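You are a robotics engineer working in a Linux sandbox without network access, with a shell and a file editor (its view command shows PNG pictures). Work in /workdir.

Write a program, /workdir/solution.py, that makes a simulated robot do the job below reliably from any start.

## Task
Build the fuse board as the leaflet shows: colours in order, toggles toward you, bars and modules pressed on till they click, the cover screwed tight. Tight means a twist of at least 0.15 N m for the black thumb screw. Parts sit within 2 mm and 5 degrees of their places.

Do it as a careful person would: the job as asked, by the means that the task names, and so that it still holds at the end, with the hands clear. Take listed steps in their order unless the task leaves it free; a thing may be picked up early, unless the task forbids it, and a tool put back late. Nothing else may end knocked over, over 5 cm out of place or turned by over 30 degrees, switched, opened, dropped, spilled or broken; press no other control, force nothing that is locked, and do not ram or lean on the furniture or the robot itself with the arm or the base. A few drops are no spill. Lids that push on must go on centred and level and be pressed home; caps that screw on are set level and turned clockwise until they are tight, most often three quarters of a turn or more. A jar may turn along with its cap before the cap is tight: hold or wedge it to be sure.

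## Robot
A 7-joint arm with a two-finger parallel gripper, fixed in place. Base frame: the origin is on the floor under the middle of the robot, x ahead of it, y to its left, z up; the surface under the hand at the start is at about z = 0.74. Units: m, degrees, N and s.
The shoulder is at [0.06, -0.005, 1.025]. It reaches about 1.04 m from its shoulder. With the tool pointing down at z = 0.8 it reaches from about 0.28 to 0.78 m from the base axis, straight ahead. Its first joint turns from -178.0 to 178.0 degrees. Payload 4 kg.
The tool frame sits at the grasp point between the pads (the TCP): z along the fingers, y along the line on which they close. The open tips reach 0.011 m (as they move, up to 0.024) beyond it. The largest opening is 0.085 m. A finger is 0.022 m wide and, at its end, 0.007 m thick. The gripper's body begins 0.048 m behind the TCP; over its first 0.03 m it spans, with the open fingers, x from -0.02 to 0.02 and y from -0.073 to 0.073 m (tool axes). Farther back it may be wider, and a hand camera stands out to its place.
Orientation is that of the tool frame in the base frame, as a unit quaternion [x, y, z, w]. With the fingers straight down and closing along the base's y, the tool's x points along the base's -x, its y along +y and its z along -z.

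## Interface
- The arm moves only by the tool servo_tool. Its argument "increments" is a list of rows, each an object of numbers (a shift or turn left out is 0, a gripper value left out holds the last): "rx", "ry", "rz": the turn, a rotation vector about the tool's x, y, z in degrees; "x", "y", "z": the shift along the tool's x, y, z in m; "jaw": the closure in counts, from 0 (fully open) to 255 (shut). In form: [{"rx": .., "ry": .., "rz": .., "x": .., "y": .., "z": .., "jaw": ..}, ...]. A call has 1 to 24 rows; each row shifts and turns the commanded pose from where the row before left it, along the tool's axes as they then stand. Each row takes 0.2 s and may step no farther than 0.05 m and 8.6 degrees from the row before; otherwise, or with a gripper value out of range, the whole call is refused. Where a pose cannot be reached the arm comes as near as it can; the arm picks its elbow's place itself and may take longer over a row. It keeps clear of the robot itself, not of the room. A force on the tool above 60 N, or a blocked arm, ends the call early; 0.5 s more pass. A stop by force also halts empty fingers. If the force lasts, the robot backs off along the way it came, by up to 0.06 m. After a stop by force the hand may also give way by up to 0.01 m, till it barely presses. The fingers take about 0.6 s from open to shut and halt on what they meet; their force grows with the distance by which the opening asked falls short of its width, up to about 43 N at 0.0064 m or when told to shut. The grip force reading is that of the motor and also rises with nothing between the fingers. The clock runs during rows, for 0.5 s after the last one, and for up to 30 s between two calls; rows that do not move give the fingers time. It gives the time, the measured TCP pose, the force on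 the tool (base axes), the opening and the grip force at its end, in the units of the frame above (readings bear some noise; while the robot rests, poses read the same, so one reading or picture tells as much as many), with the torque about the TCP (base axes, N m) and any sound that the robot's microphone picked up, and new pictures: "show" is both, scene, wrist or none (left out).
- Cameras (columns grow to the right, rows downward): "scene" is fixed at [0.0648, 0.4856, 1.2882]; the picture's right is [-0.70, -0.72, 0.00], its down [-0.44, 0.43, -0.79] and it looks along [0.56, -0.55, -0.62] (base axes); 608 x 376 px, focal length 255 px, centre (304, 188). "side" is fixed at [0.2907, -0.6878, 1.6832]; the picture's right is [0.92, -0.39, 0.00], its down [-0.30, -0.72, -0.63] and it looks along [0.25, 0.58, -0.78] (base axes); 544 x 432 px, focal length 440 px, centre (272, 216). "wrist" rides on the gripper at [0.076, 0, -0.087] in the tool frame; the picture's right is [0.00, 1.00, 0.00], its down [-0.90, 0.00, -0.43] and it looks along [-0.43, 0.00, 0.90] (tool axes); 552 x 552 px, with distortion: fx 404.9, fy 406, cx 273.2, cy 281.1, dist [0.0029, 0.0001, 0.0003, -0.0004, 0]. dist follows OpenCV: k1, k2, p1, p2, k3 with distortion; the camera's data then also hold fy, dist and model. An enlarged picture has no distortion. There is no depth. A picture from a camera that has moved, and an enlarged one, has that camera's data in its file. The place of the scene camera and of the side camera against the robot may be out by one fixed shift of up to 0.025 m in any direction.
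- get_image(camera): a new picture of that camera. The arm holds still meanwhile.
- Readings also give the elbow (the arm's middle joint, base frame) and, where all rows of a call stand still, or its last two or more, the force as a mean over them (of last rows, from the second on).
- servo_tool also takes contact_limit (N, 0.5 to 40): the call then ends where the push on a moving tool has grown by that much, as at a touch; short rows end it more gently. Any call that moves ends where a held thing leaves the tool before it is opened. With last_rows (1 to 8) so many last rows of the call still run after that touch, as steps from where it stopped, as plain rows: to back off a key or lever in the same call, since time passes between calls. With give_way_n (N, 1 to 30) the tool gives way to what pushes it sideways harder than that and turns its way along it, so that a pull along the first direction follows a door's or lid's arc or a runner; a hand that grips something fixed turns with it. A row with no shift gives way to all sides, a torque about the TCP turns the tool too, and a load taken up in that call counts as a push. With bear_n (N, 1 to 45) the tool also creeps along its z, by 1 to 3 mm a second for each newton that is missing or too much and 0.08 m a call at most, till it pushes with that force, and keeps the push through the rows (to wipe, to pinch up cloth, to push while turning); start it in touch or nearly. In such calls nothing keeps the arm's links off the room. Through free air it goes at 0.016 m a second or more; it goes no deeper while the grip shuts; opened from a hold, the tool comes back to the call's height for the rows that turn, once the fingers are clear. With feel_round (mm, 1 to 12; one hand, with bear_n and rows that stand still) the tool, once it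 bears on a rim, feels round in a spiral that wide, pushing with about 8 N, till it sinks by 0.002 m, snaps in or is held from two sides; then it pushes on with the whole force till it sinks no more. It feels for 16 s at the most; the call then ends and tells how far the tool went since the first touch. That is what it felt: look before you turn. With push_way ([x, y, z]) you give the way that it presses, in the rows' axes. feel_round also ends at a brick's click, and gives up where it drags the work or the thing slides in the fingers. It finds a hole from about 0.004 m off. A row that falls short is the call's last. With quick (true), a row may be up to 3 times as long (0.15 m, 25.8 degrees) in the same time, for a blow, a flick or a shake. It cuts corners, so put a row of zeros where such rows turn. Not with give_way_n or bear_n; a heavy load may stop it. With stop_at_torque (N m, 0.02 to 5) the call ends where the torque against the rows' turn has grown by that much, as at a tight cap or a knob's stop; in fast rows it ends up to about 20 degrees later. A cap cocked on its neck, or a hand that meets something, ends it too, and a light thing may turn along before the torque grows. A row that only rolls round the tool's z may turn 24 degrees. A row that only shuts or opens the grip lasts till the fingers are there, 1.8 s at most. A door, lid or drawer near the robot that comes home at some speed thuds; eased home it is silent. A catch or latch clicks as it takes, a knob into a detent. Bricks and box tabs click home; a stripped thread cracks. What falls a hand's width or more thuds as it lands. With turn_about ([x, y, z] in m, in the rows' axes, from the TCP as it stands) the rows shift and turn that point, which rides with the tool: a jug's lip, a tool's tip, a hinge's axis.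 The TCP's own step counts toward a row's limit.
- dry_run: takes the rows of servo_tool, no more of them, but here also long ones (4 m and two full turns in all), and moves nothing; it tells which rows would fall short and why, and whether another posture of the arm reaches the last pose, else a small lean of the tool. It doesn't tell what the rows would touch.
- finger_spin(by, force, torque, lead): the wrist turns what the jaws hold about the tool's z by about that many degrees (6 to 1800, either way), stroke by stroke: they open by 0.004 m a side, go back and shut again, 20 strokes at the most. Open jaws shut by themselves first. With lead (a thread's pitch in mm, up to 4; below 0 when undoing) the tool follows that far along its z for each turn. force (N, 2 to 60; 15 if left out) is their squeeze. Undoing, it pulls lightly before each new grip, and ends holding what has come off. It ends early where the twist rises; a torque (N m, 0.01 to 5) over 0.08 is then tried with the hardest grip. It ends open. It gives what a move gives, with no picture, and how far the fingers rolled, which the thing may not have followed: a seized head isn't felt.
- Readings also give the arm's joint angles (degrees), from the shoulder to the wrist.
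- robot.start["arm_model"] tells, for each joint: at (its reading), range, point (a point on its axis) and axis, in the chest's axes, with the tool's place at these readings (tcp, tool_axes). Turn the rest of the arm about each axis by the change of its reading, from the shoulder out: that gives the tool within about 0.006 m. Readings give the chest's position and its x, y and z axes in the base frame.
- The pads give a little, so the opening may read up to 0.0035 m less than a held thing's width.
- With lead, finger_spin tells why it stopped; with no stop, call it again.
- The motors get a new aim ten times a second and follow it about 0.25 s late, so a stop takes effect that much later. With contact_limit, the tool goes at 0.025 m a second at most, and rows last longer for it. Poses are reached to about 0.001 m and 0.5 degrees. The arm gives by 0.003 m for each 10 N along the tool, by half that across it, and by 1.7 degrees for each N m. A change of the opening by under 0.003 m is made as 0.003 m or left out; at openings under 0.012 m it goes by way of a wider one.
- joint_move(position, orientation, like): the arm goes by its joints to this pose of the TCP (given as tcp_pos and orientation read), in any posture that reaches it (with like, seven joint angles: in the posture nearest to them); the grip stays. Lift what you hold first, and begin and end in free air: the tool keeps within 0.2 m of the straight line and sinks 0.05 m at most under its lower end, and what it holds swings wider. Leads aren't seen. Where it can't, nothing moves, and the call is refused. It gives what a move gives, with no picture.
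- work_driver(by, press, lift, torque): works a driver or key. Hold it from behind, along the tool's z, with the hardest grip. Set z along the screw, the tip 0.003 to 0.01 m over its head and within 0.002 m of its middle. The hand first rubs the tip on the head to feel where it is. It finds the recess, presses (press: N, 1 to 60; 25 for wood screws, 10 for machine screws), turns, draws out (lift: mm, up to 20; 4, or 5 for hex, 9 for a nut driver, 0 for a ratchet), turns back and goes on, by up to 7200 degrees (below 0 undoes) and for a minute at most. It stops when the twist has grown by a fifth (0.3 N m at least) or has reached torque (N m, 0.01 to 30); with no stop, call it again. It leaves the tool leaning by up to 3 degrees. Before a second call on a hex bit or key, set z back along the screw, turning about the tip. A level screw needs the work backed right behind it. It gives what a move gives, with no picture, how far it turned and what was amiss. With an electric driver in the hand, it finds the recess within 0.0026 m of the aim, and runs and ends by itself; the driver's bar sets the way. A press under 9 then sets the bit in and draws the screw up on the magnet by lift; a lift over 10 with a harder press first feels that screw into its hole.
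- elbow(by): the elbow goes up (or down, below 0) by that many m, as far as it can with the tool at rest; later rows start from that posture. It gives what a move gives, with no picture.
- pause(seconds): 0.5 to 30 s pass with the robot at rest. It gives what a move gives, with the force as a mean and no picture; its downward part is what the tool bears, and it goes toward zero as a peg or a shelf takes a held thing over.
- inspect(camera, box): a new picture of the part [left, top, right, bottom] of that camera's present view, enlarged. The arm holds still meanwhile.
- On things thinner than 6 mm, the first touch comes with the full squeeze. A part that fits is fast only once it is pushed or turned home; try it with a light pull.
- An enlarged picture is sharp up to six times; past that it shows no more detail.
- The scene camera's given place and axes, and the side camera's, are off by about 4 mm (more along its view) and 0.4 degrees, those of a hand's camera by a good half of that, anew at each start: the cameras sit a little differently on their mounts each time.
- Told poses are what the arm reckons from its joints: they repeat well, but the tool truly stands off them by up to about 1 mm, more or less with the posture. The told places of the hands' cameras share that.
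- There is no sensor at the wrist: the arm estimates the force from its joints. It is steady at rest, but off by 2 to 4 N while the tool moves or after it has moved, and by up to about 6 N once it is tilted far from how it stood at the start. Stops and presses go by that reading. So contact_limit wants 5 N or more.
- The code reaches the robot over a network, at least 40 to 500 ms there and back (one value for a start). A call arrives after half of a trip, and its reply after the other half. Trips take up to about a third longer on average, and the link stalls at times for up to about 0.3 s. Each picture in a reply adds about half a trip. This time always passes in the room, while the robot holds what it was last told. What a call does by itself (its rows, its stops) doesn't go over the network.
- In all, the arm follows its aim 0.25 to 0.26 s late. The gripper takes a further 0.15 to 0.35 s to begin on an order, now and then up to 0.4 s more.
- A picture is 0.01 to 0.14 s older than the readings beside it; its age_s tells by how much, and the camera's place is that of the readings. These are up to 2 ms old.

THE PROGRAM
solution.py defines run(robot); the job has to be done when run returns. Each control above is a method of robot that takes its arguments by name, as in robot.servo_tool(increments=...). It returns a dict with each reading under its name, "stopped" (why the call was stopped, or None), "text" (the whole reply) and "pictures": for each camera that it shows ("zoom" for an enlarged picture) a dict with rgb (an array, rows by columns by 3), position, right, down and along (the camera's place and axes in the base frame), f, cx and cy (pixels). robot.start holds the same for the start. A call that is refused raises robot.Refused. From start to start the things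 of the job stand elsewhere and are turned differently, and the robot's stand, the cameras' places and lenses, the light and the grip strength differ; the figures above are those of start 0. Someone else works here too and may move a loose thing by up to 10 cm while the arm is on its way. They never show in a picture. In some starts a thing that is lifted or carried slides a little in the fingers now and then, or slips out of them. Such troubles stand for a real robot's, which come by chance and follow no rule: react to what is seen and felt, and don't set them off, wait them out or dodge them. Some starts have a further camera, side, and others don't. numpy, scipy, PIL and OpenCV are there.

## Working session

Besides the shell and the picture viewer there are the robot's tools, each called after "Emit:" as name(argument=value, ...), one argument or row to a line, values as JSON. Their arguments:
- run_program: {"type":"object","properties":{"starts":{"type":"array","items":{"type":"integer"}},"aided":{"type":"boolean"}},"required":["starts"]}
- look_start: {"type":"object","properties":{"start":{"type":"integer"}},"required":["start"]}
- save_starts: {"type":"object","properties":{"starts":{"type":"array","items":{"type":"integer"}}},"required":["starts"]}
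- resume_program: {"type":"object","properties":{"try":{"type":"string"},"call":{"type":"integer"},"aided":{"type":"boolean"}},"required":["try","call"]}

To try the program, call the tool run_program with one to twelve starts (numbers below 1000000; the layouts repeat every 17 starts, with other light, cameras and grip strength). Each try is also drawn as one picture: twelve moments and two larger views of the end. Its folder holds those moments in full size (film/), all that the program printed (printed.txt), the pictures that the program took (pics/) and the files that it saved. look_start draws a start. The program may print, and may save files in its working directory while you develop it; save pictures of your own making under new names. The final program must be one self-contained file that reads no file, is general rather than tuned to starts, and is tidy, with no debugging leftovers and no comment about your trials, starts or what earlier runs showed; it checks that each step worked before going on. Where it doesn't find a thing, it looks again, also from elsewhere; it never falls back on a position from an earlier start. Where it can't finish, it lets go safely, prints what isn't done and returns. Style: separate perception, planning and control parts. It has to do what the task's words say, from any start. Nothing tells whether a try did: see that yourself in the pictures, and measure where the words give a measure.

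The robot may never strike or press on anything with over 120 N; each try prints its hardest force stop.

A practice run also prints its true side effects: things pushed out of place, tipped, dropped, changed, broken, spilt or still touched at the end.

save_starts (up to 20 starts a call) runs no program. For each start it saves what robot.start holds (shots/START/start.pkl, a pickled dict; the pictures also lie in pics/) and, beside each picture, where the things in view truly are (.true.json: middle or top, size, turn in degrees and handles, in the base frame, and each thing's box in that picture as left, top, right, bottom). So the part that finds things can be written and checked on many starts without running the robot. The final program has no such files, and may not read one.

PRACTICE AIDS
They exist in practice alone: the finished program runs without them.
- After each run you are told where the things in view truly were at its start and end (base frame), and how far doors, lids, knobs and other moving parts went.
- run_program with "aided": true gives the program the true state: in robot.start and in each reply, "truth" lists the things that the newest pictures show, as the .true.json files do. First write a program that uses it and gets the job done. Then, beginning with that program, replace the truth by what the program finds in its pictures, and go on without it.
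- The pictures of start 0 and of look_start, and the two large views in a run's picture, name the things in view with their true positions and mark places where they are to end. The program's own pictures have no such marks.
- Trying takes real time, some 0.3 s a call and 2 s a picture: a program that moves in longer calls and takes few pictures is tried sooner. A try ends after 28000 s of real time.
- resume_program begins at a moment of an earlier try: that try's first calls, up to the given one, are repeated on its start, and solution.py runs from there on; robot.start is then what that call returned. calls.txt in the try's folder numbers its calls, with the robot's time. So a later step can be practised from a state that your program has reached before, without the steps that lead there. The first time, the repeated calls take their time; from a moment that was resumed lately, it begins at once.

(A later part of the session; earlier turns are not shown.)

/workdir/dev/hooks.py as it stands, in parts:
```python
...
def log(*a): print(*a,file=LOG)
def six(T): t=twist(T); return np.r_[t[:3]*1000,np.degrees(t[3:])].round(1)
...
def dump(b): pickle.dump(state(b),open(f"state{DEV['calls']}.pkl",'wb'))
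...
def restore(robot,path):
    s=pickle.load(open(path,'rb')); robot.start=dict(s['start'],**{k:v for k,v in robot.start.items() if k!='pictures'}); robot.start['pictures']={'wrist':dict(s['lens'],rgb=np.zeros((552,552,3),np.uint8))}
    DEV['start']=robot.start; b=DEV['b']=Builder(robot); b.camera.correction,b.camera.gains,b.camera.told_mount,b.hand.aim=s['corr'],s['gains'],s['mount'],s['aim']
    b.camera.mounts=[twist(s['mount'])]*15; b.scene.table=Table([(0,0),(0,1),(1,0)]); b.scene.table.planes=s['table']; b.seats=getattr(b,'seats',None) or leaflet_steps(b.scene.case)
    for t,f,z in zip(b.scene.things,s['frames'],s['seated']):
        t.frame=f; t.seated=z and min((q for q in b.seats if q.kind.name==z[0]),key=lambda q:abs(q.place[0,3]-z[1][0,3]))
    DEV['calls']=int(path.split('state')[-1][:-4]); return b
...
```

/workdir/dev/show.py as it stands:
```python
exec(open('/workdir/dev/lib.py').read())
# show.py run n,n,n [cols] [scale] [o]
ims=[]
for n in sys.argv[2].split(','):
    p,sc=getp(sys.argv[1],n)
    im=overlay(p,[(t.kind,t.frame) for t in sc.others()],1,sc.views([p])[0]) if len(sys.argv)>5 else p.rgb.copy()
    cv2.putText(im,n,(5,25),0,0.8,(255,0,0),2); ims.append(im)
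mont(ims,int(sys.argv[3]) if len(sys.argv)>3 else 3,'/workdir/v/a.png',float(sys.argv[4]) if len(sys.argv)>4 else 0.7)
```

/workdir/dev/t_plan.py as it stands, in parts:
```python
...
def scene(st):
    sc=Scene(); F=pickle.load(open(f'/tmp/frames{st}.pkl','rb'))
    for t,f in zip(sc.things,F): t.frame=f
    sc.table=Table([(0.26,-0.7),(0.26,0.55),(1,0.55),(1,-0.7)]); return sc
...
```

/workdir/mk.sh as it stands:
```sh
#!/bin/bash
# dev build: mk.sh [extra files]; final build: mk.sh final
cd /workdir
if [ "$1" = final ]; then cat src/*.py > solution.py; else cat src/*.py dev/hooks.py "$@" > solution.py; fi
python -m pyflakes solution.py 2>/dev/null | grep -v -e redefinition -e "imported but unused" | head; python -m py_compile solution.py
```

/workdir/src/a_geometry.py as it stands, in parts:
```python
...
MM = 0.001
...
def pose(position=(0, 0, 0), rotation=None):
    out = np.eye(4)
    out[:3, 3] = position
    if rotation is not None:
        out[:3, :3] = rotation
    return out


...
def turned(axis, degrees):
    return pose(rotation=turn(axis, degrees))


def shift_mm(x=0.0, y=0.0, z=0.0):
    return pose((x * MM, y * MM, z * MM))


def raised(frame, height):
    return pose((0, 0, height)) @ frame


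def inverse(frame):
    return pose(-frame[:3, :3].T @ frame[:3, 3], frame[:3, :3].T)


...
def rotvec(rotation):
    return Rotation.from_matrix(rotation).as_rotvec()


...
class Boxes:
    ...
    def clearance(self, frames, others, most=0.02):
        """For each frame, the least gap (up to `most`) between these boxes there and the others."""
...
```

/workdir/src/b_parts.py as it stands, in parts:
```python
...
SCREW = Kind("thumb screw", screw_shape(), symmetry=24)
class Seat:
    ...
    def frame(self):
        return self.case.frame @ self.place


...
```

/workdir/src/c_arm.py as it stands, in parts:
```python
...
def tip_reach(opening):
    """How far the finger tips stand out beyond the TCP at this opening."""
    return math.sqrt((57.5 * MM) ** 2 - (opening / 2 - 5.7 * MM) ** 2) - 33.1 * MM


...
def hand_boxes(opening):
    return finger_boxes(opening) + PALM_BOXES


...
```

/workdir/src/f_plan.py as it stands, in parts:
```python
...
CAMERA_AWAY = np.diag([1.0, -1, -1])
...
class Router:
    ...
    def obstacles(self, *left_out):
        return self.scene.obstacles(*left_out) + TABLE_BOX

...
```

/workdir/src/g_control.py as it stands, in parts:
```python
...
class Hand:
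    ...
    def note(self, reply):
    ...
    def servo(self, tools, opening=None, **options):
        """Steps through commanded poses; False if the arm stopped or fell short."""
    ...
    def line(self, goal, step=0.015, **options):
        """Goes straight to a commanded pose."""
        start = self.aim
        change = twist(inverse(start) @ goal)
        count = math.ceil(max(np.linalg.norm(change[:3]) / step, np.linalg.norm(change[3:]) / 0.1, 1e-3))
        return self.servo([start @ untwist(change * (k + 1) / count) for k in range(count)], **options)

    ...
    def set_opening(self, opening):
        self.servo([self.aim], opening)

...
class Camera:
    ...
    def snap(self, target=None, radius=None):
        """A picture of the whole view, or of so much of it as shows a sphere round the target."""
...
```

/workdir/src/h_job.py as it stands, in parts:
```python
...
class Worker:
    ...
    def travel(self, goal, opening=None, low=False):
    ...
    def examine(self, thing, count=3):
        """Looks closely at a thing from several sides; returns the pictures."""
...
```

```bash
cd /workdir; cut -c1-330 runs/016_start25/log.txt; ls runs/016_start25/p; python dev/show.py 016 $(ls runs/016_start25/p | sed 's/.pkl//' | paste -sd,) 3 0.7
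```

```text
   #516 1039s servo6  [528.6 105.6 925. ] e1.6/0.3  F [0.8, -2.6, -1.2] M [0.14, 0.24, 0.0] w85.2 q[  9  37 -20  82  24  75  65]  
   #518 1044s servo21  [516.   69.3 918.6] e2.4/0.2  F [0.3, -0.3, 0.2] M [0.05, -0.06, 0.0] w85.2 q[ -9  36  -8  86 -15  70  16]  
   #519 1045s servo1  [514.8  69.7 921. ] e0.7/0.1  F [-0.2, -0.7, 0.2] M [0.08, -0.17, -0.04] w85.2 q[ -9  35  -8  86 -15  70  16]  
   #521 1050s servo24  [501.6  82.  923.7] e1.0/0.2  F [0.8, -2.2, -0.9] M [0.38, 0.13, 0.33] w85.2 q[  0  20  10 117 -50  41 -68]  
 refine thumb screw [517, 520, 522] [519.  102.2 841.7 -59.9   0.   -0. ] -> [519.5 101.7 841.3 172.    1.9   1.3] sight2.9 agr0.87 new0.51 sup0.49 mk1.00
screw in seat [ -0.1   1.1   9.7   2.8   0.3 -98.1]
   #523 1052s servo2  [500.7  81.3 948.1] e1.5/0.2 rel[ 20.  -18.   79.9] F [-1.1, -2.0, -0.7] M [0.33, -0.22, 0.13] w85.2 q[  2  17  12 115 -46  45 -73]  
   #524 1055s servo11  [518.2 101.  888.3] e0.6/0.2 rel[ 0.5 -0.4 20.1] F [0.3, -1.6, 0.0] M [0.18, 0.07, 0.09] w0.0 q[ 24  32  18  96 -12  54 -91]  
   #525 1058s servo24 {'contact_limit': 5} [518.1 101.4 876.7] e11.6/0.4 rel[ 0.1 -0.4  8.5] F [0.0, -0.6, 1.2] M [-0.13, 0.11, 0.15] w0.0  stopped in row 15: the force on the tool changed by as much  {'stopped in row 15': "the force on the tool changed by as much as was asked; the commanded pose now lies on the row's line, as f
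   #526 1060s servo5 {'bear_n': 4} [518.3 101.4 876.7] e0.2/0.1 rel[ 0.1 -0.2  8.5] F [-0.3, -0.8, 3.4] M [-0.12, 0.09, 0.17] w0.0   
   #527 1061s servo1  [517.9 101.2 885.2] e1.6/0.0 rel[ 0.3 -0.6 17. ] F [0.0, -0.8, 0.1] M [0.0, 0.11, 0.08] w0.0 q[ 24  32  18  96 -12  54 -91]  
   #528 1062s servo4  [518.3 101.8 888.2] e1.6/0.3 rel[-0.3 -0.3 28.6] F [0.0, -1.3, 0.2] M [0.17, -0.03, 0.01] w33.9 q[ 24  32  18  96 -11  54 -92]  
   #529 1063s servo3 {'contact_limit': 8.0} [517.9 101.4 877.6] e1.5/0.4 rel[ 0.1 -0.6 18. ] F [0.6, -0.8, -0.6] M [0.05, 0.09, 0.08] w33.9   
   #530 1065s servo3 {'contact_limit': 8.0} [518.7 101.9 868.9] e1.7/0.5 rel[-0.4  0.2  9.3] F [0.1, -1.0, -0.5] M [-0.01, 0.05, 0.12] w33.9   
   #531 1084s finge0 {'by': 200, 'force': 15, 'lead': 0.8, 'torque': 0.2} [518.7 101.6 868.5] e2.1/19.9 rel[-0.1  0.2  8.9] F [-0.9, -1.5, -1.1] M [0.15, -0.13, -0.06] w37.2 q[  33   36   33   97  -23   54 -101]  {'fingers rolled': 200.0, 'strokes': 3}
time: 1084.4
tcp_pos: [0.5187, 0.1016, 0.8685]
orientation: [-0.576, 0.818, 0.006, -0.001]
wrist_force: [-0.9, -1.5, -1.1]
mean force: [-1.37, -1.56, -1.03]
moment: [0.15, -0.13, -0.06]
gripper_width: 0.0372
grip_force: 0.0
joint angles: [33.1, 35.5, 32.6, 97.4, -23.3, 54.3, -101.1]
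elbow: [0.271, 0.13, 1.365]
chest position: [-0.0001, 0.0, 1.025]
chest axes: [[1.0, 0.0, 0.0], [0.0, 1.0, 0.0], [0.0, 0.0, 1.0]]
fingers rolled: 200.0
strokes: 3
[-0.1 -0.2  1.3 -0.4 -0.3 19.8]
   #533 1086s servo2  [519.3 101.8 893.1] e0.8/0.2 rel[-0.3  0.7 24.9] F [-1.3, -2.0, -0.3] M [0.15, -0.17, -0.07] w37.2 q[  34   34   34   96  -22   58 -102]  
   #534 1087s servo6  [518.9 100.9 887.9] e0.8/0.4 rel[ 0.6  0.3 19.7] F [-0.6, -3.3, -0.7] M [0.44, -0.1, 0.11] w0.0 q[ 31  33  28  96 -18  55 -86]  
   #535 1091s servo24 {'contact_limit': 5} [519.1 101.  876.2] e11.1/0.5 rel[0.5 0.6 8. ] F [-0.8, -2.5, 1.7] M [0.23, -0.21, 0.05] w0.0  stopped in row 15: the force on the tool changed by as much  {'stopped in row 15': "the force on the tool changed by as much as was asked; the commanded pose now lies on the row's line, as far
   #536 1092s servo5 {'bear_n': 4} [519.1 101.  876.2] e0.0/0.0 rel[0.5 0.6 8. ] F [-1.1, -2.3, 3.9] M [0.2, -0.16, 0.03] w0.0   
   #537 1093s servo1  [518.8 101.1 884.9] e1.3/0.0 rel[ 0.4  0.3 16.7] F [-1.2, -3.0, 0.5] M [0.32, -0.18, 0.05] w0.0 q[ 31  33  28  97 -18  55 -86]  
   #538 1094s servo4  [518.8 101.6 888. ] e1.3/0.3 rel[-0.1  0.2 28.4] F [-0.7, -2.8, 0.4] M [0.39, -0.05, 0.04] w33.9 q[ 31  33  28  96 -18  55 -86]  
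   #539 1096s servo3 {'contact_limit': 8.0} [518.6 102.1 877.4] e1.4/0.3 rel[-0.6  0.1 17.8] F [-0.1, -3.2, 0.7] M [0.28, 0.05, 0.1] w33.9   
   #540 1097s servo3 {'contact_limit': 8.0} [519.2 101.5 868.5] e1.7/0.1 rel[0.  0.7 8.9] F [-0.8, -2.2, -0.1] M [0.27, -0.03, -0.03] w33.9   
   #541 1157s finge0 {'by': 720, 'force': 15, 'lead': 0.8, 'torque': 0.2} [519.1 101.7 867.5] e2.6/1.1 rel[-0.2  0.6  7.9] F [-0.9, -1.1, 0.0] M [0.14, -0.17, 0.14] w37.2 q[ 29  35  26  97 -20  54 -85]  {'fingers rolled': 720.0, 'strokes': 6}
time: 1156.9
tcp_pos: [0.5191, 0.1017, 0.8675]
orientation: [-0.706, 0.708, 0.012, -0.002]
wrist_force: [-0.9, -1.1, 0.0]
mean force: [-0.57, -0.95, -0.04]
moment: [0.14, -0.17, 0.14]
gripper_width: 0.0372
grip_force: 0.0
joint angles: [28.8, 34.9, 26.3, 96.6, -19.5, 54.0, -84.7]
elbow: [0.276, 0.1121, 1.368]
chest position: [-0.0001, 0.0, 1.025]
chest axes: [[1.0, 0.0, 0.0], [0.0, 1.0, 0.0], [0.0, 0.0, 1.0]]
fingers rolled: 720.0
strokes: 6
[-0.2 -0.6  1.8 -1.  -0.7  0.3]
   #543 1158s servo2  [519.7 101.5 892. ] e0.8/0.2 rel[-0.   1.1 23.8] F [-0.6, -1.6, -0.2] M [0.2, -0.05, 0.1] w37.2 q[ 29  33  27  95 -18  58 -86]  
   #544 1159s servo4  [518.4 101.6 887.9] e0.3/0.1 rel[-0.1 -0.2 19.7] F [-1.0, -2.0, 0.5] M [0.18, -0.1, 0.0] w0.0 q[ 30  33  27  96 -18  56 -86]  
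   #545 1164s servo24 {'contact_limit': 5} [518.8 101.1 874.5] e9.4/0.1 rel[0.4 0.3 6.3] F [-0.9, -3.3, 0.4] M [0.48, -0.12, 0.12] w0.0  stopped in row 18: the force on the tool changed by as much  {'stopped in row 18': "the force on the tool changed by as much as was asked; the commanded pose now lies on the row's line, as far 
   #546 1165s servo5 {'bear_n': 4} [518.9 101.  874.5] e0.1/0.1 rel[0.5 0.4 6.3] F [-2.2, -3.1, 3.6] M [0.41, -0.17, 0.1] w0.0   
   #547 1166s servo1  [518.3 101.1 882.2] e2.4/0.1 rel[ 0.4 -0.2 14. ] F [-0.1, -3.2, -1.0] M [0.35, 0.03, 0.03] w0.0 q[ 30  33  27  97 -18  55 -86]  
END calls 547 t 1165.8 cpu 1 pics 5 MB 135
517.pkl
520.pkl
522.pkl
532.pkl
542.pkl
```

View /workdir/v/a.png

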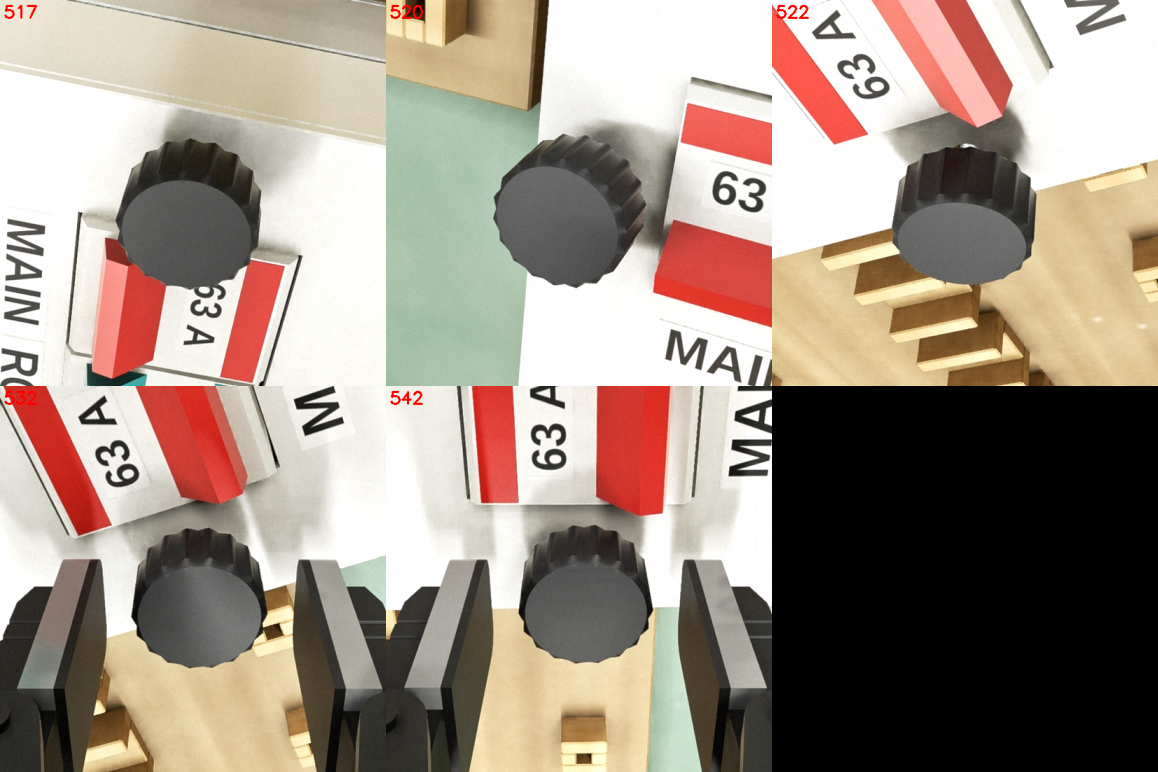

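```bash
cd /workdir; cat > dev/x3.py <<'E'
def main(robot):
    b=restore(robot,'/workdir/runs/014_start25/state515.pkl'); h=b.hand; seat=b.seats[18]
    th=next(t for t in b.scene.things if t.kind is SCREW and t.seated)
    F=seat.frame@shift_mm(0,0.3,0); obst=b.router.obstacles(th)
    def tool(height,roll): return F@pose((0,0,max(height+0.004,0.0052)+tip_reach(0.025)),CAMERA_AWAY)@turned(Z,roll)
    DEV['ref']=tool(0,0)
    def rng(height):
        rolls=np.arange(-100,101,4); ok=hand_boxes(0.032).clearance([tool(height,r) for r in rolls],obst)>0.8*MM; lab=ndimage.label(ok)[0]; r=rolls[lab==lab[25]]; return r.min(),r.max()
    def rolled(height,a,z,step=24):
        n=math.ceil(abs(z-a)/step); return [tool(height,a+(z-a)*(k+1)/n) for k in range(n)]
    height=0.0085; lo,hi=rng(height)
    b.travel(raised(tool(height,lo),0.02),0.032); h.line(tool(height,lo),0.004)
    for k in range(70):
        h.set_opening(0.0225); log('stroke',k,round(height*1000,2),lo,hi)
        free=h.servo(rolled(height,lo,hi),stop_at_torque=0.2)
        if not free:
            log(h.text); h.servo([h.aim]*3); roll=math.degrees(rotvec(tool(height,0)[:3,:3].T@h.tool[:3,:3])[2]); log('roll',roll)
            if height<0.002: break
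        else: roll=hi
        height-=0.0008*(roll-lo)/360
        h.set_opening(0.032); nlo,nhi=rng(height); H=height+0.0008*(roll-lo)/360
        h.servo(rolled(H,roll,nlo)+[tool(height,nlo)]); lo,hi=nlo,nhi
        if height<-0.004: break
    h.set_opening(0.032); h.servo(rolled(height,roll,lo,8)); b.camera.snap(th.middle,0.04); dump(b)
    log('height',height)
E
./mk.sh dev/x3.py
```

```text
(no output)
```

Emit:
resume_program(
  try="014_start25",
  call=515,
)

```text
start 25: the program ran to its end; ended at 1361 s after 250 calls; force stops 0; side effects: none; picture: runs/017_start25/film.png
truly, at the start (base frame, m): fuse board case middle [0.605, -0.02, 0.784], turned -90.0 degrees; black cable entry middle [0.554, -0.237, 0.762], turned -90.0 degrees; black cable entry middle [0.554, -0.301, 0.762], turned -90.0 degrees; black cable entry middle [0.554, -0.365, 0.762], turned -90.0 degrees; black cable entry middle [0.554, -0.429, 0.762], turned -90.0 degrees; white fuse board cover middle [0.684, -0.333, 0.776], turned -90.0 degrees; red isolator module middle [0.718, 0.398, 0.789], turned -90.0 degrees; teal leakage module middle [0.718, 0.324, 0.789], turned -90.0 degrees; black breaker module middle [0.604, 0.363, 0.789], turned -90.0 degrees; yellow breaker module middle [0.604, 0.222, 0.789], turned -90.0 degrees; blue breaker module middle [0.604, 0.269, 0.789], turned -90.0 degrees; orange breaker module middle [0.604, 0.175, 0.789], turned -90.0 degrees; purple breaker module middle [0.604, 0.41, 0.789], turned -90.0 degrees; green breaker module middle [0.604, 0.316, 0.789], turned -90.0 degrees; grey blank module middle [0.712, 0.148, 0.758], turned -90.0 degrees; grey blank module middle [0.768, 0.255, 0.758], turned 4.0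 degrees
truly, at the end (base frame, m): fuse board case middle [0.54, -0.021, 0.784], turned -90.0 degrees; black cable entry middle [0.554, -0.237, 0.762], turned -90.0 degrees; black cable entry middle [0.554, -0.301, 0.762], turned -90.0 degrees; black cable entry middle [0.554, -0.365, 0.762], turned -90.0 degrees; black cable entry middle [0.554, -0.429, 0.762], turned -90.0 degrees; white fuse board cover middle [0.54, -0.022, 0.821], turned -90.0 degrees; red isolator module middle [0.517, 0.069, 0.804], turned -90.0 degrees; teal leakage module middle [0.517, 0.034, 0.804], turned -90.0 degrees; black breaker module middle [0.518, 0.006, 0.803], turned -90.0 degrees; yellow breaker module middle [0.518, -0.012, 0.804], turned -90.0 degrees; blue breaker module middle [0.518, -0.03, 0.804], turned -90.0 degrees; orange breaker module middle [0.518, -0.048, 0.803], turned -90.0 degrees; purple breaker module middle [0.518, -0.066, 0.804], turned -90.0 degrees; green breaker module middle [0.518, -0.084, 0.803], turned -90.0 degrees; grey blank module middle [0.518, -0.102, 0.799], turned 90.0 degrees; grey blank module middle [0.518, -0.12, 0.799], turned -90.0 degrees
 2095, in g
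    try: r=f(**k)
           ~^^^^^
           ~~~~~~~~~~~~^^
Refused: row 1 steps farther than a row can; nothing moved
```

```bash
cd /workdir; grep -E "^stroke|stop_at|^roll|heard|REFUSED|^stopped" runs/017_start25/log.txt | sed -e "s/{'stop_at_torque': 0.2}//; s/servo//; s/stopped in row/STOP/" | cut -c1-130 | awk 'NR<14 || NR%12<2 || NR>108'
```

```text
stroke 0 8.5 -100 100
   #519 1047s 9  [518.4 101.2 866.5] e1.7/0.6 rel[ 0.3 -0.4  5.7] F [-3.2, -0.5, -0.2] M [0.34, 0.17, 0.14] w24.9   
stroke 1 8.06 -100 100
   #523 1055s 9  [519.5 101.3 866.3] e1.6/176.4 rel[0.2 0.7 5.5] F [0.5, -0.4, 0.8] M [0.16, 0.04, 0.06] w24.9  STOP 2: the torque
STOP 2: the torque grew by the amount asked; the commanded pose is now the measured one
roll -83.60214835366519
stroke 2 8.02 -100 100
   #528 1062s 9  [519. 101. 868.] e0.7/116.6 rel[0.5 0.2 7.2] F [0.0, -2.2, -0.1] M [0.11, 0.05, 0.04] w24.3  STOP 5: the torque g
STOP 5: the torque grew by the amount asked; the commanded pose is now the measured one
roll -16.584413500536613
stroke 3 7.83 -100 100
   #533 1072s 9  [518.6 101.5 867.2] e0.3/0.2 rel[ 0.  -0.2  6.4] F [0.0, -4.2, 1.1] M [0.12, 0.16, 0.02] w24.9   
stroke 4 7.39 -16 60
   #557 1108s 4  [518.9 101.5 866.1] e0.1/0.2 rel[0.  0.1 5.3] F [0.2, -1.2, -0.1] M [0.24, 0.21, 0.06] w24.9   
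stroke 10 6.38 -16 60
   #581 1142s 4  [518.6 101.6 864.8] e0.4/40.8 rel[-0.1 -0.2  4. ] F [1.2, -1.4, -0.5] M [0.0, 0.16, 0.09] w24.9  STOP 3: the torq
STOP 3: the torque grew by the amount asked; the commanded pose is now the measured one
   #599 1166s 4  [518.4 101.4 864.8] e0.4/0.5 rel[ 0.1 -0.4  4. ] F [-0.7, -1.2, -0.1] M [0.23, 0.2, 0.15] w24.9   
stroke 20 4.89 -16 60
roll 27.413924410134705
stroke 25 4.12 -16 60
roll -4.3695653923565265
stroke 29 3.62 -16 60
roll -10.622853593005374
stroke 32 3.58 -16 60
roll -2.911330417856586
stroke 35 3.54 -16 60
roll -2.666163599122359
stroke 38 3.49 -16 60
   #687 1274s 4  [518.5  99.4 862.6] e2.2/73.9 rel[ 2.1 -0.3  1.8] F [-0.9, -2.6, 1.1] M [-0.2, 0.27, -0.17] w24.9  STOP 1: the to
STOP 1: the torque grew by the amount asked; the commanded pose is now the measured one
roll -14.200956647701013
stroke 39 3.49 -16 60
   #692 1280s 4  [517.8 101.5 863.6] e1.1/73.4 rel[ 0.  -1.   2.8] F [0.0, -2.4, -1.3] M [-0.01, 0.22, -0.05] w24.3  STOP 2: the t
STOP 2: the torque grew by the amount asked; the commanded pose is now the measured one
roll -13.557937229143368
stroke 40 3.48 -16 60
   #697 1286s 4  [517.7 101.5 863.3] e1.1/59.7 rel[ 0.  -1.1  2.5] F [-1.3, -1.0, -0.9] M [0.28, -0.09, -0.09] w24.3  STOP 2: the 
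STOP 2: the torque grew by the amount asked; the commanded pose is now the measured one
roll -0.0730454291363019
stroke 41 3.45 -16 60
   #702 1291s 4  [518.4  99.7 863. ] e1.9/74.2 rel[ 1.8 -0.4  2.2] F [-0.2, -4.1, -0.6] M [0.05, 0.15, -0.19] w24.9  STOP 2: the t
STOP 2: the torque grew by the amount asked; the commanded pose is now the measured one
roll -14.452043540906798
stroke 42 3.45 -16 60
   #707 1297s 4  [518.  103.  863.1] e1.7/45.8 rel[-1.5 -0.8  2.3] F [0.1, -1.0, -0.6] M [0.33, 0.08, -0.3] w24.9  STOP 3: the tor
STOP 3: the torque grew by the amount asked; the commanded pose is now the measured one
roll 13.735515174595186
stroke 43 3.38 -16 60
   #712 1303s 4  [518.2 100.  863.2] e1.7/74.1 rel[ 1.5 -0.6  2.4] F [0.6, 0.0, -1.0] M [0.03, 0.12, 0.08] w24.9  STOP 2: the torq
STOP 2: the torque grew by the amount asked; the commanded pose is now the measured one
roll -14.201541856341635
stroke 44 3.38 -16 60
   #717 1309s 4  [517.8 101.2 863.3] e1.1/74.3 rel[ 0.3 -1.   2.5] F [-1.2, -2.2, 1.4] M [0.23, -0.1, -0.2] w24.3  STOP 2: the tor
STOP 2: the torque grew by the amount asked; the commanded pose is now the measured one
roll -14.452158847154225
stroke 45 3.37 -16 60
   #722 1315s 4  [518.  100.6 863.1] e1.3/69.7 rel[ 0.9 -0.8  2.3] F [-1.2, -1.4, -1.2] M [0.07, 0.0, -0.18] w24.9  STOP 2: the to
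STOP 2: the torque grew by the amount asked; the commanded pose is now the measured one
roll -9.888789400599707
stroke 46 3.36 -16 60
   #727 1320s 4  [517.4 101.9 863.1] e1.4/73.3 rel[-0.4 -1.4  2.3] F [-1.5, -1.3, -1.5] M [0.44, 0.02, -0.26] w24.3  STOP 2: the t
STOP 2: the torque grew by the amount asked; the commanded pose is now the measured one
roll -13.558051115484558
stroke 47 3.35 -16 60
   #732 1326s 4  [518.   99.5 862.4] e2.3/69.6 rel[ 2.  -0.8  1.6] F [-0.8, -2.1, -1.8] M [0.41, -0.11, -0.06] w24.9  STOP 2: the 
STOP 2: the torque grew by the amount asked; the commanded pose is now the measured one
roll -9.888660980382966
stroke 48 3.34 -16 60
   #737 1332s 4  [517.5 100.7 863.6] e1.7/65.3 rel[ 0.8 -1.3  2.8] F [-0.8, -1.1, 0.8] M [0.32, 0.29, -0.1] w24.9  STOP 2: the tor
STOP 2: the torque grew by the amount asked; the commanded pose is now the measured one
roll -5.42563567792716
stroke 49 3.32 -16 60
   #742 1337s 4  [517.6 100.  863.2] e2.0/68.1 rel[ 1.5 -1.2  2.4] F [0.3, -1.1, -0.2] M [0.27, 0.13, -0.13] w24.9  STOP 2: the to
STOP 2: the torque grew by the amount asked; the commanded pose is now the measured one
roll -8.18592712975143
stroke 50 3.3 -16 60
   #747 1342s 4  [517.8 101.3 863.1] e1.1/72.5 rel[ 0.2 -1.   2.3] F [-1.1, -2.3, -1.5] M [0.53, 0.12, -0.11] w24.3  STOP 2: the t
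STOP 2: the torque grew by the amount asked; the commanded pose is now the measured one
roll -12.662885855716404
stroke 51 3.29 -16 60
   #752 1348s 4  [517.7 100.  862.9] e1.9/71.2 rel[ 1.5 -1.1  2.1] F [-1.5, -0.2, 0.2] M [0.15, 0.22, -0.02] w24.3  STOP 2: the to
STOP 2: the torque grew by the amount asked; the commanded pose is now the measured one
roll -11.194830780403684
stroke 52 3.28 -16 60
   #757 1353s 4  [517.7 101.1 863. ] e1.2/70.3 rel[ 0.4 -1.1  2.2] F [0.2, -0.5, -1.6] M [0.43, 0.17, -0.16] w24.3  STOP 2: the to
STOP 2: the torque grew by the amount asked; the commanded pose is now the measured one
roll -10.461035914858602
stroke 53 3.27 -16 60
   #762 1359s 4  [517.5  99.6 863.2] e2.3/65.5 rel[ 1.9 -1.3  2.4] F [-1.0, -1.0, -0.2] M [0.07, -0.27, -0.1] w24.9  STOP 2: the t
STOP 2: the torque grew by the amount asked; the commanded pose is now the measured one
roll -5.587483559028592
   REFUSED _tool row 1 steps farther than a row can; nothing moved
```

```bash
cd /workdir; sed -n '/^stroke 24/,/^stroke 31/p' runs/017_start25/log.txt | grep -v -E "^(time|tcp|ori|wrist|mean|moment|grip|joint|elbow|chest|stopped)" | sed -e "s/{'stop_at_torque': 0.2}//; s/servo//; s/stopped in row/STOP/" | cut -c1-130; grep stop_at runs/017_start25/log.txt | awk '{printf "%s ", ($0 ~ /stopped/) ? "S" : "."}'; sed -n '/^stroke 52/,$p' runs/017_start25/log.txt | grep "#" | cut -c1-160
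```

```text
stroke 24 4.21 -16 60
   #619 1194s 4  [518.1 101.2 864.1] e0.9/32.6 rel[ 0.3 -0.7  3.3] F [-0.6, -1.3, 0.3] M [0.2, -0.08, 0.08] w24.9  STOP 3: the tor
   #620 1195s 3  [518.  101.2 864.1] e0.1/0.1 rel[ 0.3 -0.8  3.3] F [-0.5, -1.6, 0.6] M [0.23, -0.14, 0.07] w24.9 q[ 44  41  51  9
roll 27.413924410134705
   #621 1197s 1  [518.  101.2 864.1] e0.1/0.1 rel[ 0.3 -0.8  3.3] F [-0.4, -1.0, 0.3] M [0.26, -0.15, 0.04] w31.5 q[ 44  41  51  9
   #622 1198s 3  [519.4 101.6 863.6] e0.6/0.1 rel[-0.1  0.6  2.8] F [-0.4, -1.3, -0.7] M [0.15, -0.11, 0.19] w31.5 q[ 24  34  18  
   #623 1200s 1  [518.5 101.5 863.7] e0.3/0.1 rel[ 0.  -0.3  2.9] F [-0.3, -1.0, 0.0] M [-0.03, -0.1, 0.14] w24.9 q[ 24  34  18  9
stroke 25 4.12 -16 60
   #624 1201s 4  [518.3 101.4 863.6] e0.5/0.1 rel[ 0.1 -0.5  2.8] F [-3.2, -1.2, -0.7] M [0.09, -0.06, 0.18] w24.9   
   #625 1203s 1  [519.3 101.2 863.7] e0.6/0.2 rel[0.3 0.5 2.9] F [-1.0, -0.8, -1.0] M [0.01, -0.12, 0.16] w31.5 q[  52   52   72  
   #626 1204s 5  [519.  101.4 863.6] e0.2/0.4 rel[0.1 0.2 2.8] F [-0.4, -2.3, -0.9] M [0.37, -0.05, 0.11] w31.5 q[ 24  34  17  98 
   #627 1206s 1  [518.4 101.3 863.5] e0.5/0.3 rel[ 0.2 -0.4  2.7] F [-0.7, -2.6, -0.8] M [0.44, -0.07, 0.04] w24.9 q[ 24  34  17  
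stroke 26 3.95 -16 60
   #628 1207s 4  [518.  101.4 863.4] e0.9/0.4 rel[ 0.1 -0.8  2.6] F [-3.5, -1.9, -0.4] M [-0.03, -0.15, 0.02] w24.9   
   #629 1208s 1  [519.  101.3 863.5] e0.3/0.4 rel[0.2 0.2 2.7] F [-0.8, -1.8, -0.5] M [0.28, -0.14, -0.1] w31.5 q[  52   52   72  
   #630 1210s 5  [519.  101.8 863.6] e0.4/0.2 rel[-0.3  0.2  2.8] F [0.3, 0.0, -0.9] M [-0.05, 0.01, 0.1] w31.5 q[ 23  34  17  98 
   #631 1211s 1  [518.3 101.5 863.7] e0.6/0.2 rel[ 0.  -0.5  2.9] F [-0.4, -0.1, 1.6] M [-0.04, 0.09, 0.02] w24.9 q[ 23  34  17  9
stroke 27 3.78 -16 60
   #632 1213s 4  [518.  101.4 863.7] e0.9/14.8 rel[ 0.1 -0.8  2.9] F [-0.1, -0.6, 1.0] M [0.13, 0.27, -0.05] w24.3  STOP 4: the to
   #633 1214s 3  [517.9 101.4 863.7] e0.1/0.2 rel[ 0.1 -0.9  2.9] F [1.9, -2.4, -1.2] M [0.41, 0.32, -0.07] w24.3 q[  49   46   62
roll 44.954606166573214
   #634 1216s 1  [517.9 101.4 863.7] e0.1/0.1 rel[ 0.1 -0.9  2.9] F [1.0, -1.4, -1.2] M [0.27, 0.28, 0.0] w31.5 q[  49   46   62  
   #635 1217s 4  [518.8 100.8 863.5] e0.8/0.2 rel[ 0.7 -0.   2.7] F [1.4, -1.0, -0.7] M [0.06, 0.15, 0.1] w31.5 q[ 21  33  13  98 
   #636 1218s 1  [518.4 100.6 863.6] e1.1/0.2 rel[ 0.9 -0.4  2.8] F [0.2, -3.2, -1.0] M [0.15, 0.21, 0.07] w24.9 q[ 21  33  13  98
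stroke 28 3.64 -16 60
   #637 1219s 4  [518.4 101.2 863.4] e0.5/64.2 rel[ 0.3 -0.4  2.6] F [-0.4, -0.8, 1.3] M [0.06, 0.09, -0.07] w24.3  STOP 2: the to
   #638 1220s 3  [518.4 101.2 863.4] e0.0/0.3 rel[ 0.3 -0.4  2.6] F [0.8, 0.2, -0.2] M [0.28, -0.12, -0.03] w24.3 q[ 26  34  22  9
roll -4.3695653923565265
   #639 1221s 1  [518.2 100.4 863.4] e0.9/0.3 rel[ 1.1 -0.6  2.6] F [0.7, -2.1, 0.2] M [0.21, 0.1, 0.12] w31.5 q[ 26  34  22  98 -
   #640 1222s 2  [519.  100.7 863.7] e1.0/0.4 rel[0.8 0.2 2.9] F [0.4, -1.8, 1.1] M [0.19, -0.1, -0.13] w31.5 q[ 24  34  18  98 -1
   #641 1224s 1  [518.6 100.7 863.7] e0.9/0.4 rel[ 0.8 -0.2  2.9] F [1.3, -1.8, 0.1] M [0.18, 0.28, -0.08] w24.9 q[ 24  34  19  98
stroke 29 3.62 -16 60
   #642 1224s 4  [518.5 100.  863.7] e1.6/75.2 rel[ 1.5 -0.3  2.9] F [0.6, -3.9, 0.8] M [0.4, 0.14, -0.08] w24.9  STOP 2: the torq
   #643 1226s 3  [518.5 100.1 863.7] e0.1/0.2 rel[ 1.4 -0.3  2.9] F [1.1, -5.1, 0.7] M [0.4, 0.13, -0.08] w24.9 q[ 25  34  19  98 
roll -15.277354561181504
   #644 1227s 1  [518.5 100.7 863.8] e0.7/0.2 rel[ 0.8 -0.3  3. ] F [1.0, -3.3, -0.6] M [0.52, 0.03, 0.13] w31.5 q[ 25  34  19  98
   #645 1228s 2  [518.9 101.6 862.6] e0.6/0.4 rel[-0.1  0.1  1.8] F [0.5, -3.0, 0.1] M [0.4, 0.15, 0.04] w31.5 q[ 25  34  19  98 -
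   #646 1229s 1  [518.2 101.5 863. ] e0.6/0.4 rel[ 0.  -0.6  2.2] F [-0.5, -5.6, 1.0] M [0.3, 0.26, 0.09] w24.9 q[ 24  34  19  98 
stroke 30 3.62 -16 60
   #647 1230s 4  [517.9 103.  863. ] e1.7/66.1 rel[-1.5 -0.9  2.2] F [-0.1, -3.4, 0.2] M [0.45, 0.06, -0.2] w24.3  STOP 2: the tor
   #648 1231s 3  [517.9 103.  863. ] e0.0/0.4 rel[-1.5 -0.9  2.2] F [-1.5, -2.1, 2.0] M [0.55, -0.02, 0.01] w24.3 q[ 29  35  26  9
roll -6.397225329792253
   #649 1232s 1  [518.1 102.2 862.9] e0.8/0.4 rel[-0.7 -0.7  2.1] F [-0.1, -3.2, 0.9] M [0.43, -0.12, 0.06] w31.5 q[ 29  35  26  9
   #650 1233s 2  [518.8 101.1 862.9] e0.5/0.2 rel[ 0.4 -0.   2.1] F [-0.4, -1.5, -0.7] M [0.02, -0.04, 0.07] w31.5 q[ 28  34  24  
   #651 1235s 1  [518.4 101.  863.1] e0.6/0.3 rel[ 0.5 -0.4  2.3] F [-3.5, -1.1, 0.1] M [0.21, -0.05, 0.02] w24.9 q[ 28  34  24  9
stroke 31 3.59 -16 60
. S S . . . . . . . . . . . . S S . . . . . . . S . . S S S S S S S S S S S S S S S S S S S S S S S S S S S    #757 1353s servo4 {'stop_at_torque': 0.2} [517.7 101.1 863. ] e1.2/70.3 rel[ 0.4 -1.1  2.2] F [0.2, -0.5, -1.6] M [0.43, 0.17, -0.16] w24.3  stopped in row 2
   #758 1354s servo3  [517.7 101.  863. ] e0.1/0.3 rel[ 0.5 -1.1  2.2] F [0.5, 0.6, -0.9] M [0.44, 0.43, 0.07] w24.3 q[ 44  41  52  98 -37  59 -59]  
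   #759 1356s servo1  [517.7 100.2 863.3] e1.0/0.3 rel[ 1.3 -1.1  2.5] F [1.2, -2.2, -2.1] M [0.46, 0.18, 0.04] w31.5 q[ 44  41  52  98 -37  59 -59]  
   #760 1356s servo2  [519.2 101.3 862.9] e0.4/0.4 rel[0.2 0.4 2.1] F [-0.5, -3.3, -0.5] M [0.43, -0.01, 0.07] w31.5 q[ 43  41  50  98 -36  58 -54]  
   #761 1358s servo1  [517.5 100.6 862.9] e1.6/0.4 rel[ 0.9 -1.3  2.1] F [-2.5, -2.4, -0.1] M [0.45, -0.05, 0.05] w24.9 q[ 43  40  50  99 -36  58 -54]  
   #762 1359s servo4 {'stop_at_torque': 0.2} [517.5  99.6 863.2] e2.3/65.5 rel[ 1.9 -1.3  2.4] F [-1.0, -1.0, -0.2] M [0.07, -0.27, -0.1] w24.9  stopped in row 
   #763 1360s servo3  [517.5  99.6 863.2] e0.0/0.2 rel[ 1.9 -1.3  2.4] F [-1.5, -0.7, 0.3] M [0.07, -0.37, -0.04] w24.9 q[ 45  42  54  99 -39  60 -62]  
   #764 1361s servo1  [517.5  99.6 863.2] e0.0/0.1 rel[ 1.9 -1.3  2.4] F [-0.2, -0.8, -0.4] M [0.03, -0.17, -0.02] w31.5 q[ 45  42  54  99 -39  60 -62]  
```

```bash
cd /workdir; cat > dev/x3.py <<'E'
def main(robot):
    b=restore(robot,'/workdir/runs/014_start25/state515.pkl'); h=b.hand; seat=b.seats[18]
    th=next(t for t in b.scene.things if t.kind is SCREW and t.seated)
    F=seat.frame@shift_mm(0,0.3,0); obst=b.router.obstacles(th)
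    def tool(height,roll): return F@pose((0,0,max(height+0.0045,0.0052)+tip_reach(0.025)),CAMERA_AWAY)@turned(Z,roll)
    DEV['ref']=tool(0,0)
    def rolled(height,a,z,step=22):
        n=max(1,math.ceil(abs(z-a)/step)); return [tool(height,a+(z-a)*(k+1)/n) for k in range(n)]
    def now(): return math.degrees(rotvec(tool(0,0)[:3,:3].T@h.tool[:3,:3])[2])
    height=0.0085; lo,hi=-100,100
    b.travel(raised(tool(height,lo),0.02),0.032); h.line(tool(height,lo),0.004)
    while height>0.0041:
        h.set_opening(0.0225); log('stroke',round(height*1000,2),lo,hi)
        free=h.servo(rolled(height,lo,hi),stop_at_torque=0.45)
        roll=hi if free else now(); H=height
        height-=0.0008*(roll-lo)/360
        h.set_opening(0.032); lo,hi=(-100,100) if height>0.0072 else (-16,60)
        h.servo(rolled(H,roll,lo)+[tool(height,lo)])
    for tq in [0.2]*5+[0.3,0.3,0.45,0.45,0.6,0.8,1.1,1.5]:
        r=h.note(robot.finger_spin(by=70,force=15,lead=0.8,torque=tq)); h.aim=h.tool; log(' roll',round(now(),1))
        h.servo(rolled(height,now(),lo,8)+[tool(height,lo)],0.032)
    h.line(raised(h.aim,0.05)); b.examine(th,3); log('screw in seat',six(inverse(seat.frame)@th.frame))
E
./mk.sh dev/x3.py
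```

```text
(no output)
```

Emit:
resume_program(
  try="014_start25",
  call=515,
)

```text
start 25: the program ran to its end; ended at 1350 s after 124 calls; force stops 0; side effects: none; picture: runs/018_start25/film.png
truly, at the start (base frame, m): fuse board case middle [0.605, -0.02, 0.784], turned -90.0 degrees; black cable entry middle [0.554, -0.237, 0.762], turned -90.0 degrees; black cable entry middle [0.554, -0.301, 0.762], turned -90.0 degrees; black cable entry middle [0.554, -0.365, 0.762], turned -90.0 degrees; black cable entry middle [0.554, -0.429, 0.762], turned -90.0 degrees; white fuse board cover middle [0.684, -0.333, 0.776], turned -90.0 degrees; red isolator module middle [0.718, 0.398, 0.789], turned -90.0 degrees; teal leakage module middle [0.718, 0.324, 0.789], turned -90.0 degrees; black breaker module middle [0.604, 0.363, 0.789], turned -90.0 degrees; yellow breaker module middle [0.604, 0.222, 0.789], turned -90.0 degrees; blue breaker module middle [0.604, 0.269, 0.789], turned -90.0 degrees; orange breaker module middle [0.604, 0.175, 0.789], turned -90.0 degrees; purple breaker module middle [0.604, 0.41, 0.789], turned -90.0 degrees; green breaker module middle [0.604, 0.316, 0.789], turned -90.0 degrees; grey blank module middle [0.712, 0.148, 0.758], turned -90.0 degrees; grey blank module middle [0.768, 0.255, 0.758], turned 4.0 degrees
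truly, at the end (base frame, m): fuse board case middle [0.54, -0.021, 0.784], turned -90.0 degrees; black cable entry middle [0.554, -0.237, 0.762], turned -90.0 degrees; black cable entry middle [0.554, -0.301, 0.762], turned -90.0 degrees; black cable entry middle [0.554, -0.365, 0.762], turned -90.0 degrees; black cable entry middle [0.554, -0.429, 0.762], turned -90.0 degrees; white fuse board cover middle [0.541, -0.022, 0.821], turned -90.0 degrees; red isolator module middle [0.518, 0.069, 0.804], turned -90.0 degrees; teal leakage module middle [0.518, 0.033, 0.804], turned -90.0 degrees; black breaker module middle [0.518, 0.006, 0.803], turned -90.0 degrees; yellow breaker module middle [0.518, -0.012, 0.804], turned -90.0 degrees; blue breaker module middle [0.518, -0.03, 0.804], turned -90.0 degrees; orange breaker module middle [0.518, -0.048, 0.803], turned -90.0 degrees; purple breaker module middle [0.518, -0.066, 0.804], turned -90.0 degrees; green breaker module middle [0.518, -0.084, 0.803], turned -90.0 degrees; grey blank module middle [0.518, -0.103, 0.799], turned 90.0 degrees; grey blank module middle [0.518, -0.12, 0.799], turned -90.0 degrees
```

```bash
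cd /workdir; grep stop_at runs/018_start25/log.txt | awk '{printf "%s ", ($0 ~ /stopped/) ? "S" : "."}'; echo; grep -E "finge|^ roll|heard|REFUSED|screw" runs/018_start25/log.txt | sed -e "s/'by': 70, 'force': 15, 'lead': 0.8, //; s/q\[[^]]*\]//" | cut -c1-380;  python dev/show.py 018 $(ls runs/018_start25/p | sed 's/.pkl//' | paste -sd,) 3 0.7 o
```

```text
. . . . . . . . . . . . . . . . . . . . . . 
   #607 1185s finge0 {'torque': 0.2} [518.6 101.5 864.1] e0.2/70.2 rel[ 0.  -0.2  3.3] F [-0.1, 0.1, -0.5] M [-0.13, 0.08, 0.09] w36.3   {'fingers rolled': 70.0, 'strokes': 2}
 roll 54.2
   #609 1195s finge0 {'torque': 0.2} [518.1 101.4 863.6] e0.9/69.7 rel[ 0.1 -0.7  2.8] F [0.1, -1.6, -0.7] M [0.17, -0.01, 0.21] w37.2   {'fingers rolled': 70.0, 'strokes': 2}
 roll 53.7
   #611 1209s finge0 {'torque': 0.2} [518.3 102.  864.5] e0.8/4.9 rel[-0.5 -0.5  3.7] F [-0.8, -2.4, -0.2] M [0.16, -0.14, -0.06] w37.2  the twist at the wrist rose to the torque asked for {'fingers rolled': 2.0, 'strokes': 2}
 roll -11.1
   #613 1222s finge0 {'torque': 0.2} [518.3 101.6 864.3] e0.6/4.8 rel[-0.1 -0.5  3.5] F [-0.2, -0.1, -1.2] M [-0.09, -0.18, -0.03] w37.2  the twist at the wrist rose to the torque asked for {'fingers rolled': 1.0, 'strokes': 2}
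 roll -11.2
   #615 1234s finge0 {'torque': 0.2} [518.3 101.3 864.3] e0.6/0.5 rel[ 0.2 -0.5  3.5] F [-0.5, -2.1, -1.1] M [0.27, 0.04, -0.06] w36.3  the twist at the wrist rose to the torque asked for {'fingers rolled': 0.0, 'strokes': 2}
 roll -15.6
   #617 1247s finge0 {'torque': 0.3} [518.1 101.2 864.5] e0.9/4.9 rel[ 0.3 -0.7  3.7] F [-0.9, -1.6, 0.0] M [0.29, -0.07, 0.05] w37.2  the twist at the wrist rose to the torque asked for {'fingers rolled': 2.0, 'strokes': 2}
 roll -11.1
   #619 1260s finge0 {'torque': 0.3} [518.2 101.9 864.4] e0.8/3.5 rel[-0.4 -0.6  3.6] F [0.8, -0.2, 0.1] M [-0.04, 0.15, 0.1] w36.3  the twist at the wrist rose to the torque asked for {'fingers rolled': 1.0, 'strokes': 2}
 roll -12.5
   #621 1273s finge0 {'torque': 0.45} [518.1 101.1 864.2] e0.8/12.0 rel[ 0.4 -0.7  3.4] F [0.8, -1.8, -1.9] M [0.19, 0.22, 0.0] w37.2  the twist at the wrist rose to the torque asked for {'fingers rolled': 1.0, 'strokes': 2}
 roll -4.0
   #623 1287s finge0 {'torque': 0.45} [518.2 101.5 863.9] e0.6/11.8 rel[ 0.  -0.6  3.1] F [0.2, -1.1, -1.6] M [0.14, -0.01, 0.17] w36.3  the twist at the wrist rose to the torque asked for {'fingers rolled': 1.0, 'strokes': 2}
 roll -4.2
   #625 1302s finge0 {'torque': 0.6} [517.7 100.9 864. ] e1.2/22.3 rel[ 0.6 -1.1  3.2] F [0.3, -1.4, -1.5] M [0.17, 0.09, 0.04] w36.3  the twist at the wrist rose to the torque asked for {'fingers rolled': 16.0, 'strokes': 2}
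 roll 6.3
   #627 1312s finge0 {'torque': 0.8} [517.8 101.5 864.2] e1.0/70.1 rel[ 0.  -1.   3.4] F [1.5, -2.7, -0.2] M [0.44, 0.16, 0.24] w37.2   {'fingers rolled': 70.0, 'strokes': 2}
 roll 54.1
   #629 1323s finge0 {'torque': 1.1} [517.6 101.7 864.7] e1.3/69.7 rel[-0.2 -1.2  3.9] F [-0.9, -2.6, -0.9] M [0.37, -0.06, 0.03] w36.3   {'fingers rolled': 70.0, 'strokes': 2}
 roll 53.7
   #631 1333s finge0 {'torque': 1.5} [518.  102.1 864.3] e1.0/70.0 rel[-0.6 -0.8  3.5] F [0.4, -0.6, -0.4] M [0.12, 0.03, 0.04] w37.2   {'fingers rolled': 70.0, 'strokes': 2}
 roll 54.0
 refine thumb screw [635, 637, 639] [519.  102.2 841.7 -59.9   0.   -0. ] -> [518.5 102.4 836.6 -61.2   1.4   1.4] sight2.7 agr0.81 new0.40 sup0.50 mk1.00
screw in seat [-0.8  0.   5.   1.1  1.5 28.7]
```

View /workdir/v/a.png

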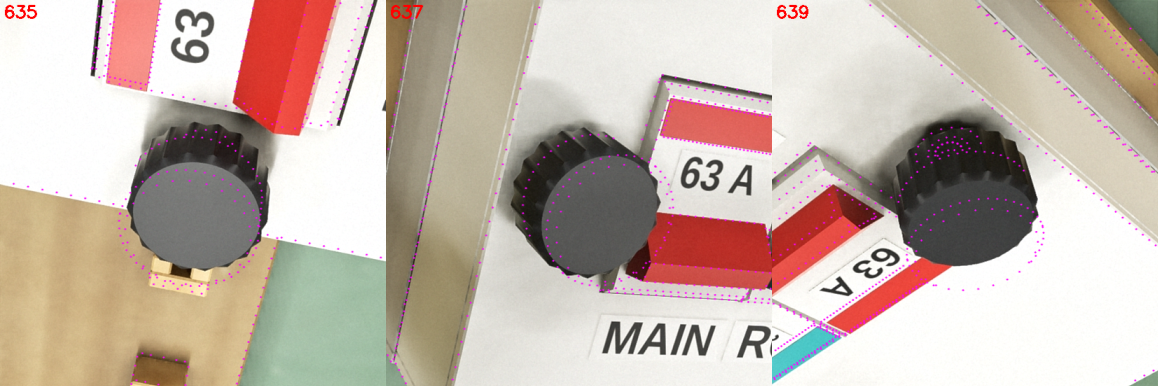

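```bash
cd /workdir; ls runs/018_start25/film; python - <<'E'
import cv2,glob
im=cv2.imread(sorted(glob.glob('/workdir/runs/018_start25/film/*'))[-1]); print(im.shape)
E
```

```text
00_1036s.png
01_1091s.png
02_1091s.png
03_1149s.png
04_1149s.png
05_1210s.png
06_1210s.png
07_1274s.png
08_1274s.png
09_1344s.png
10_1344s.png
11_1350s.png
(400, 640, 3)
```

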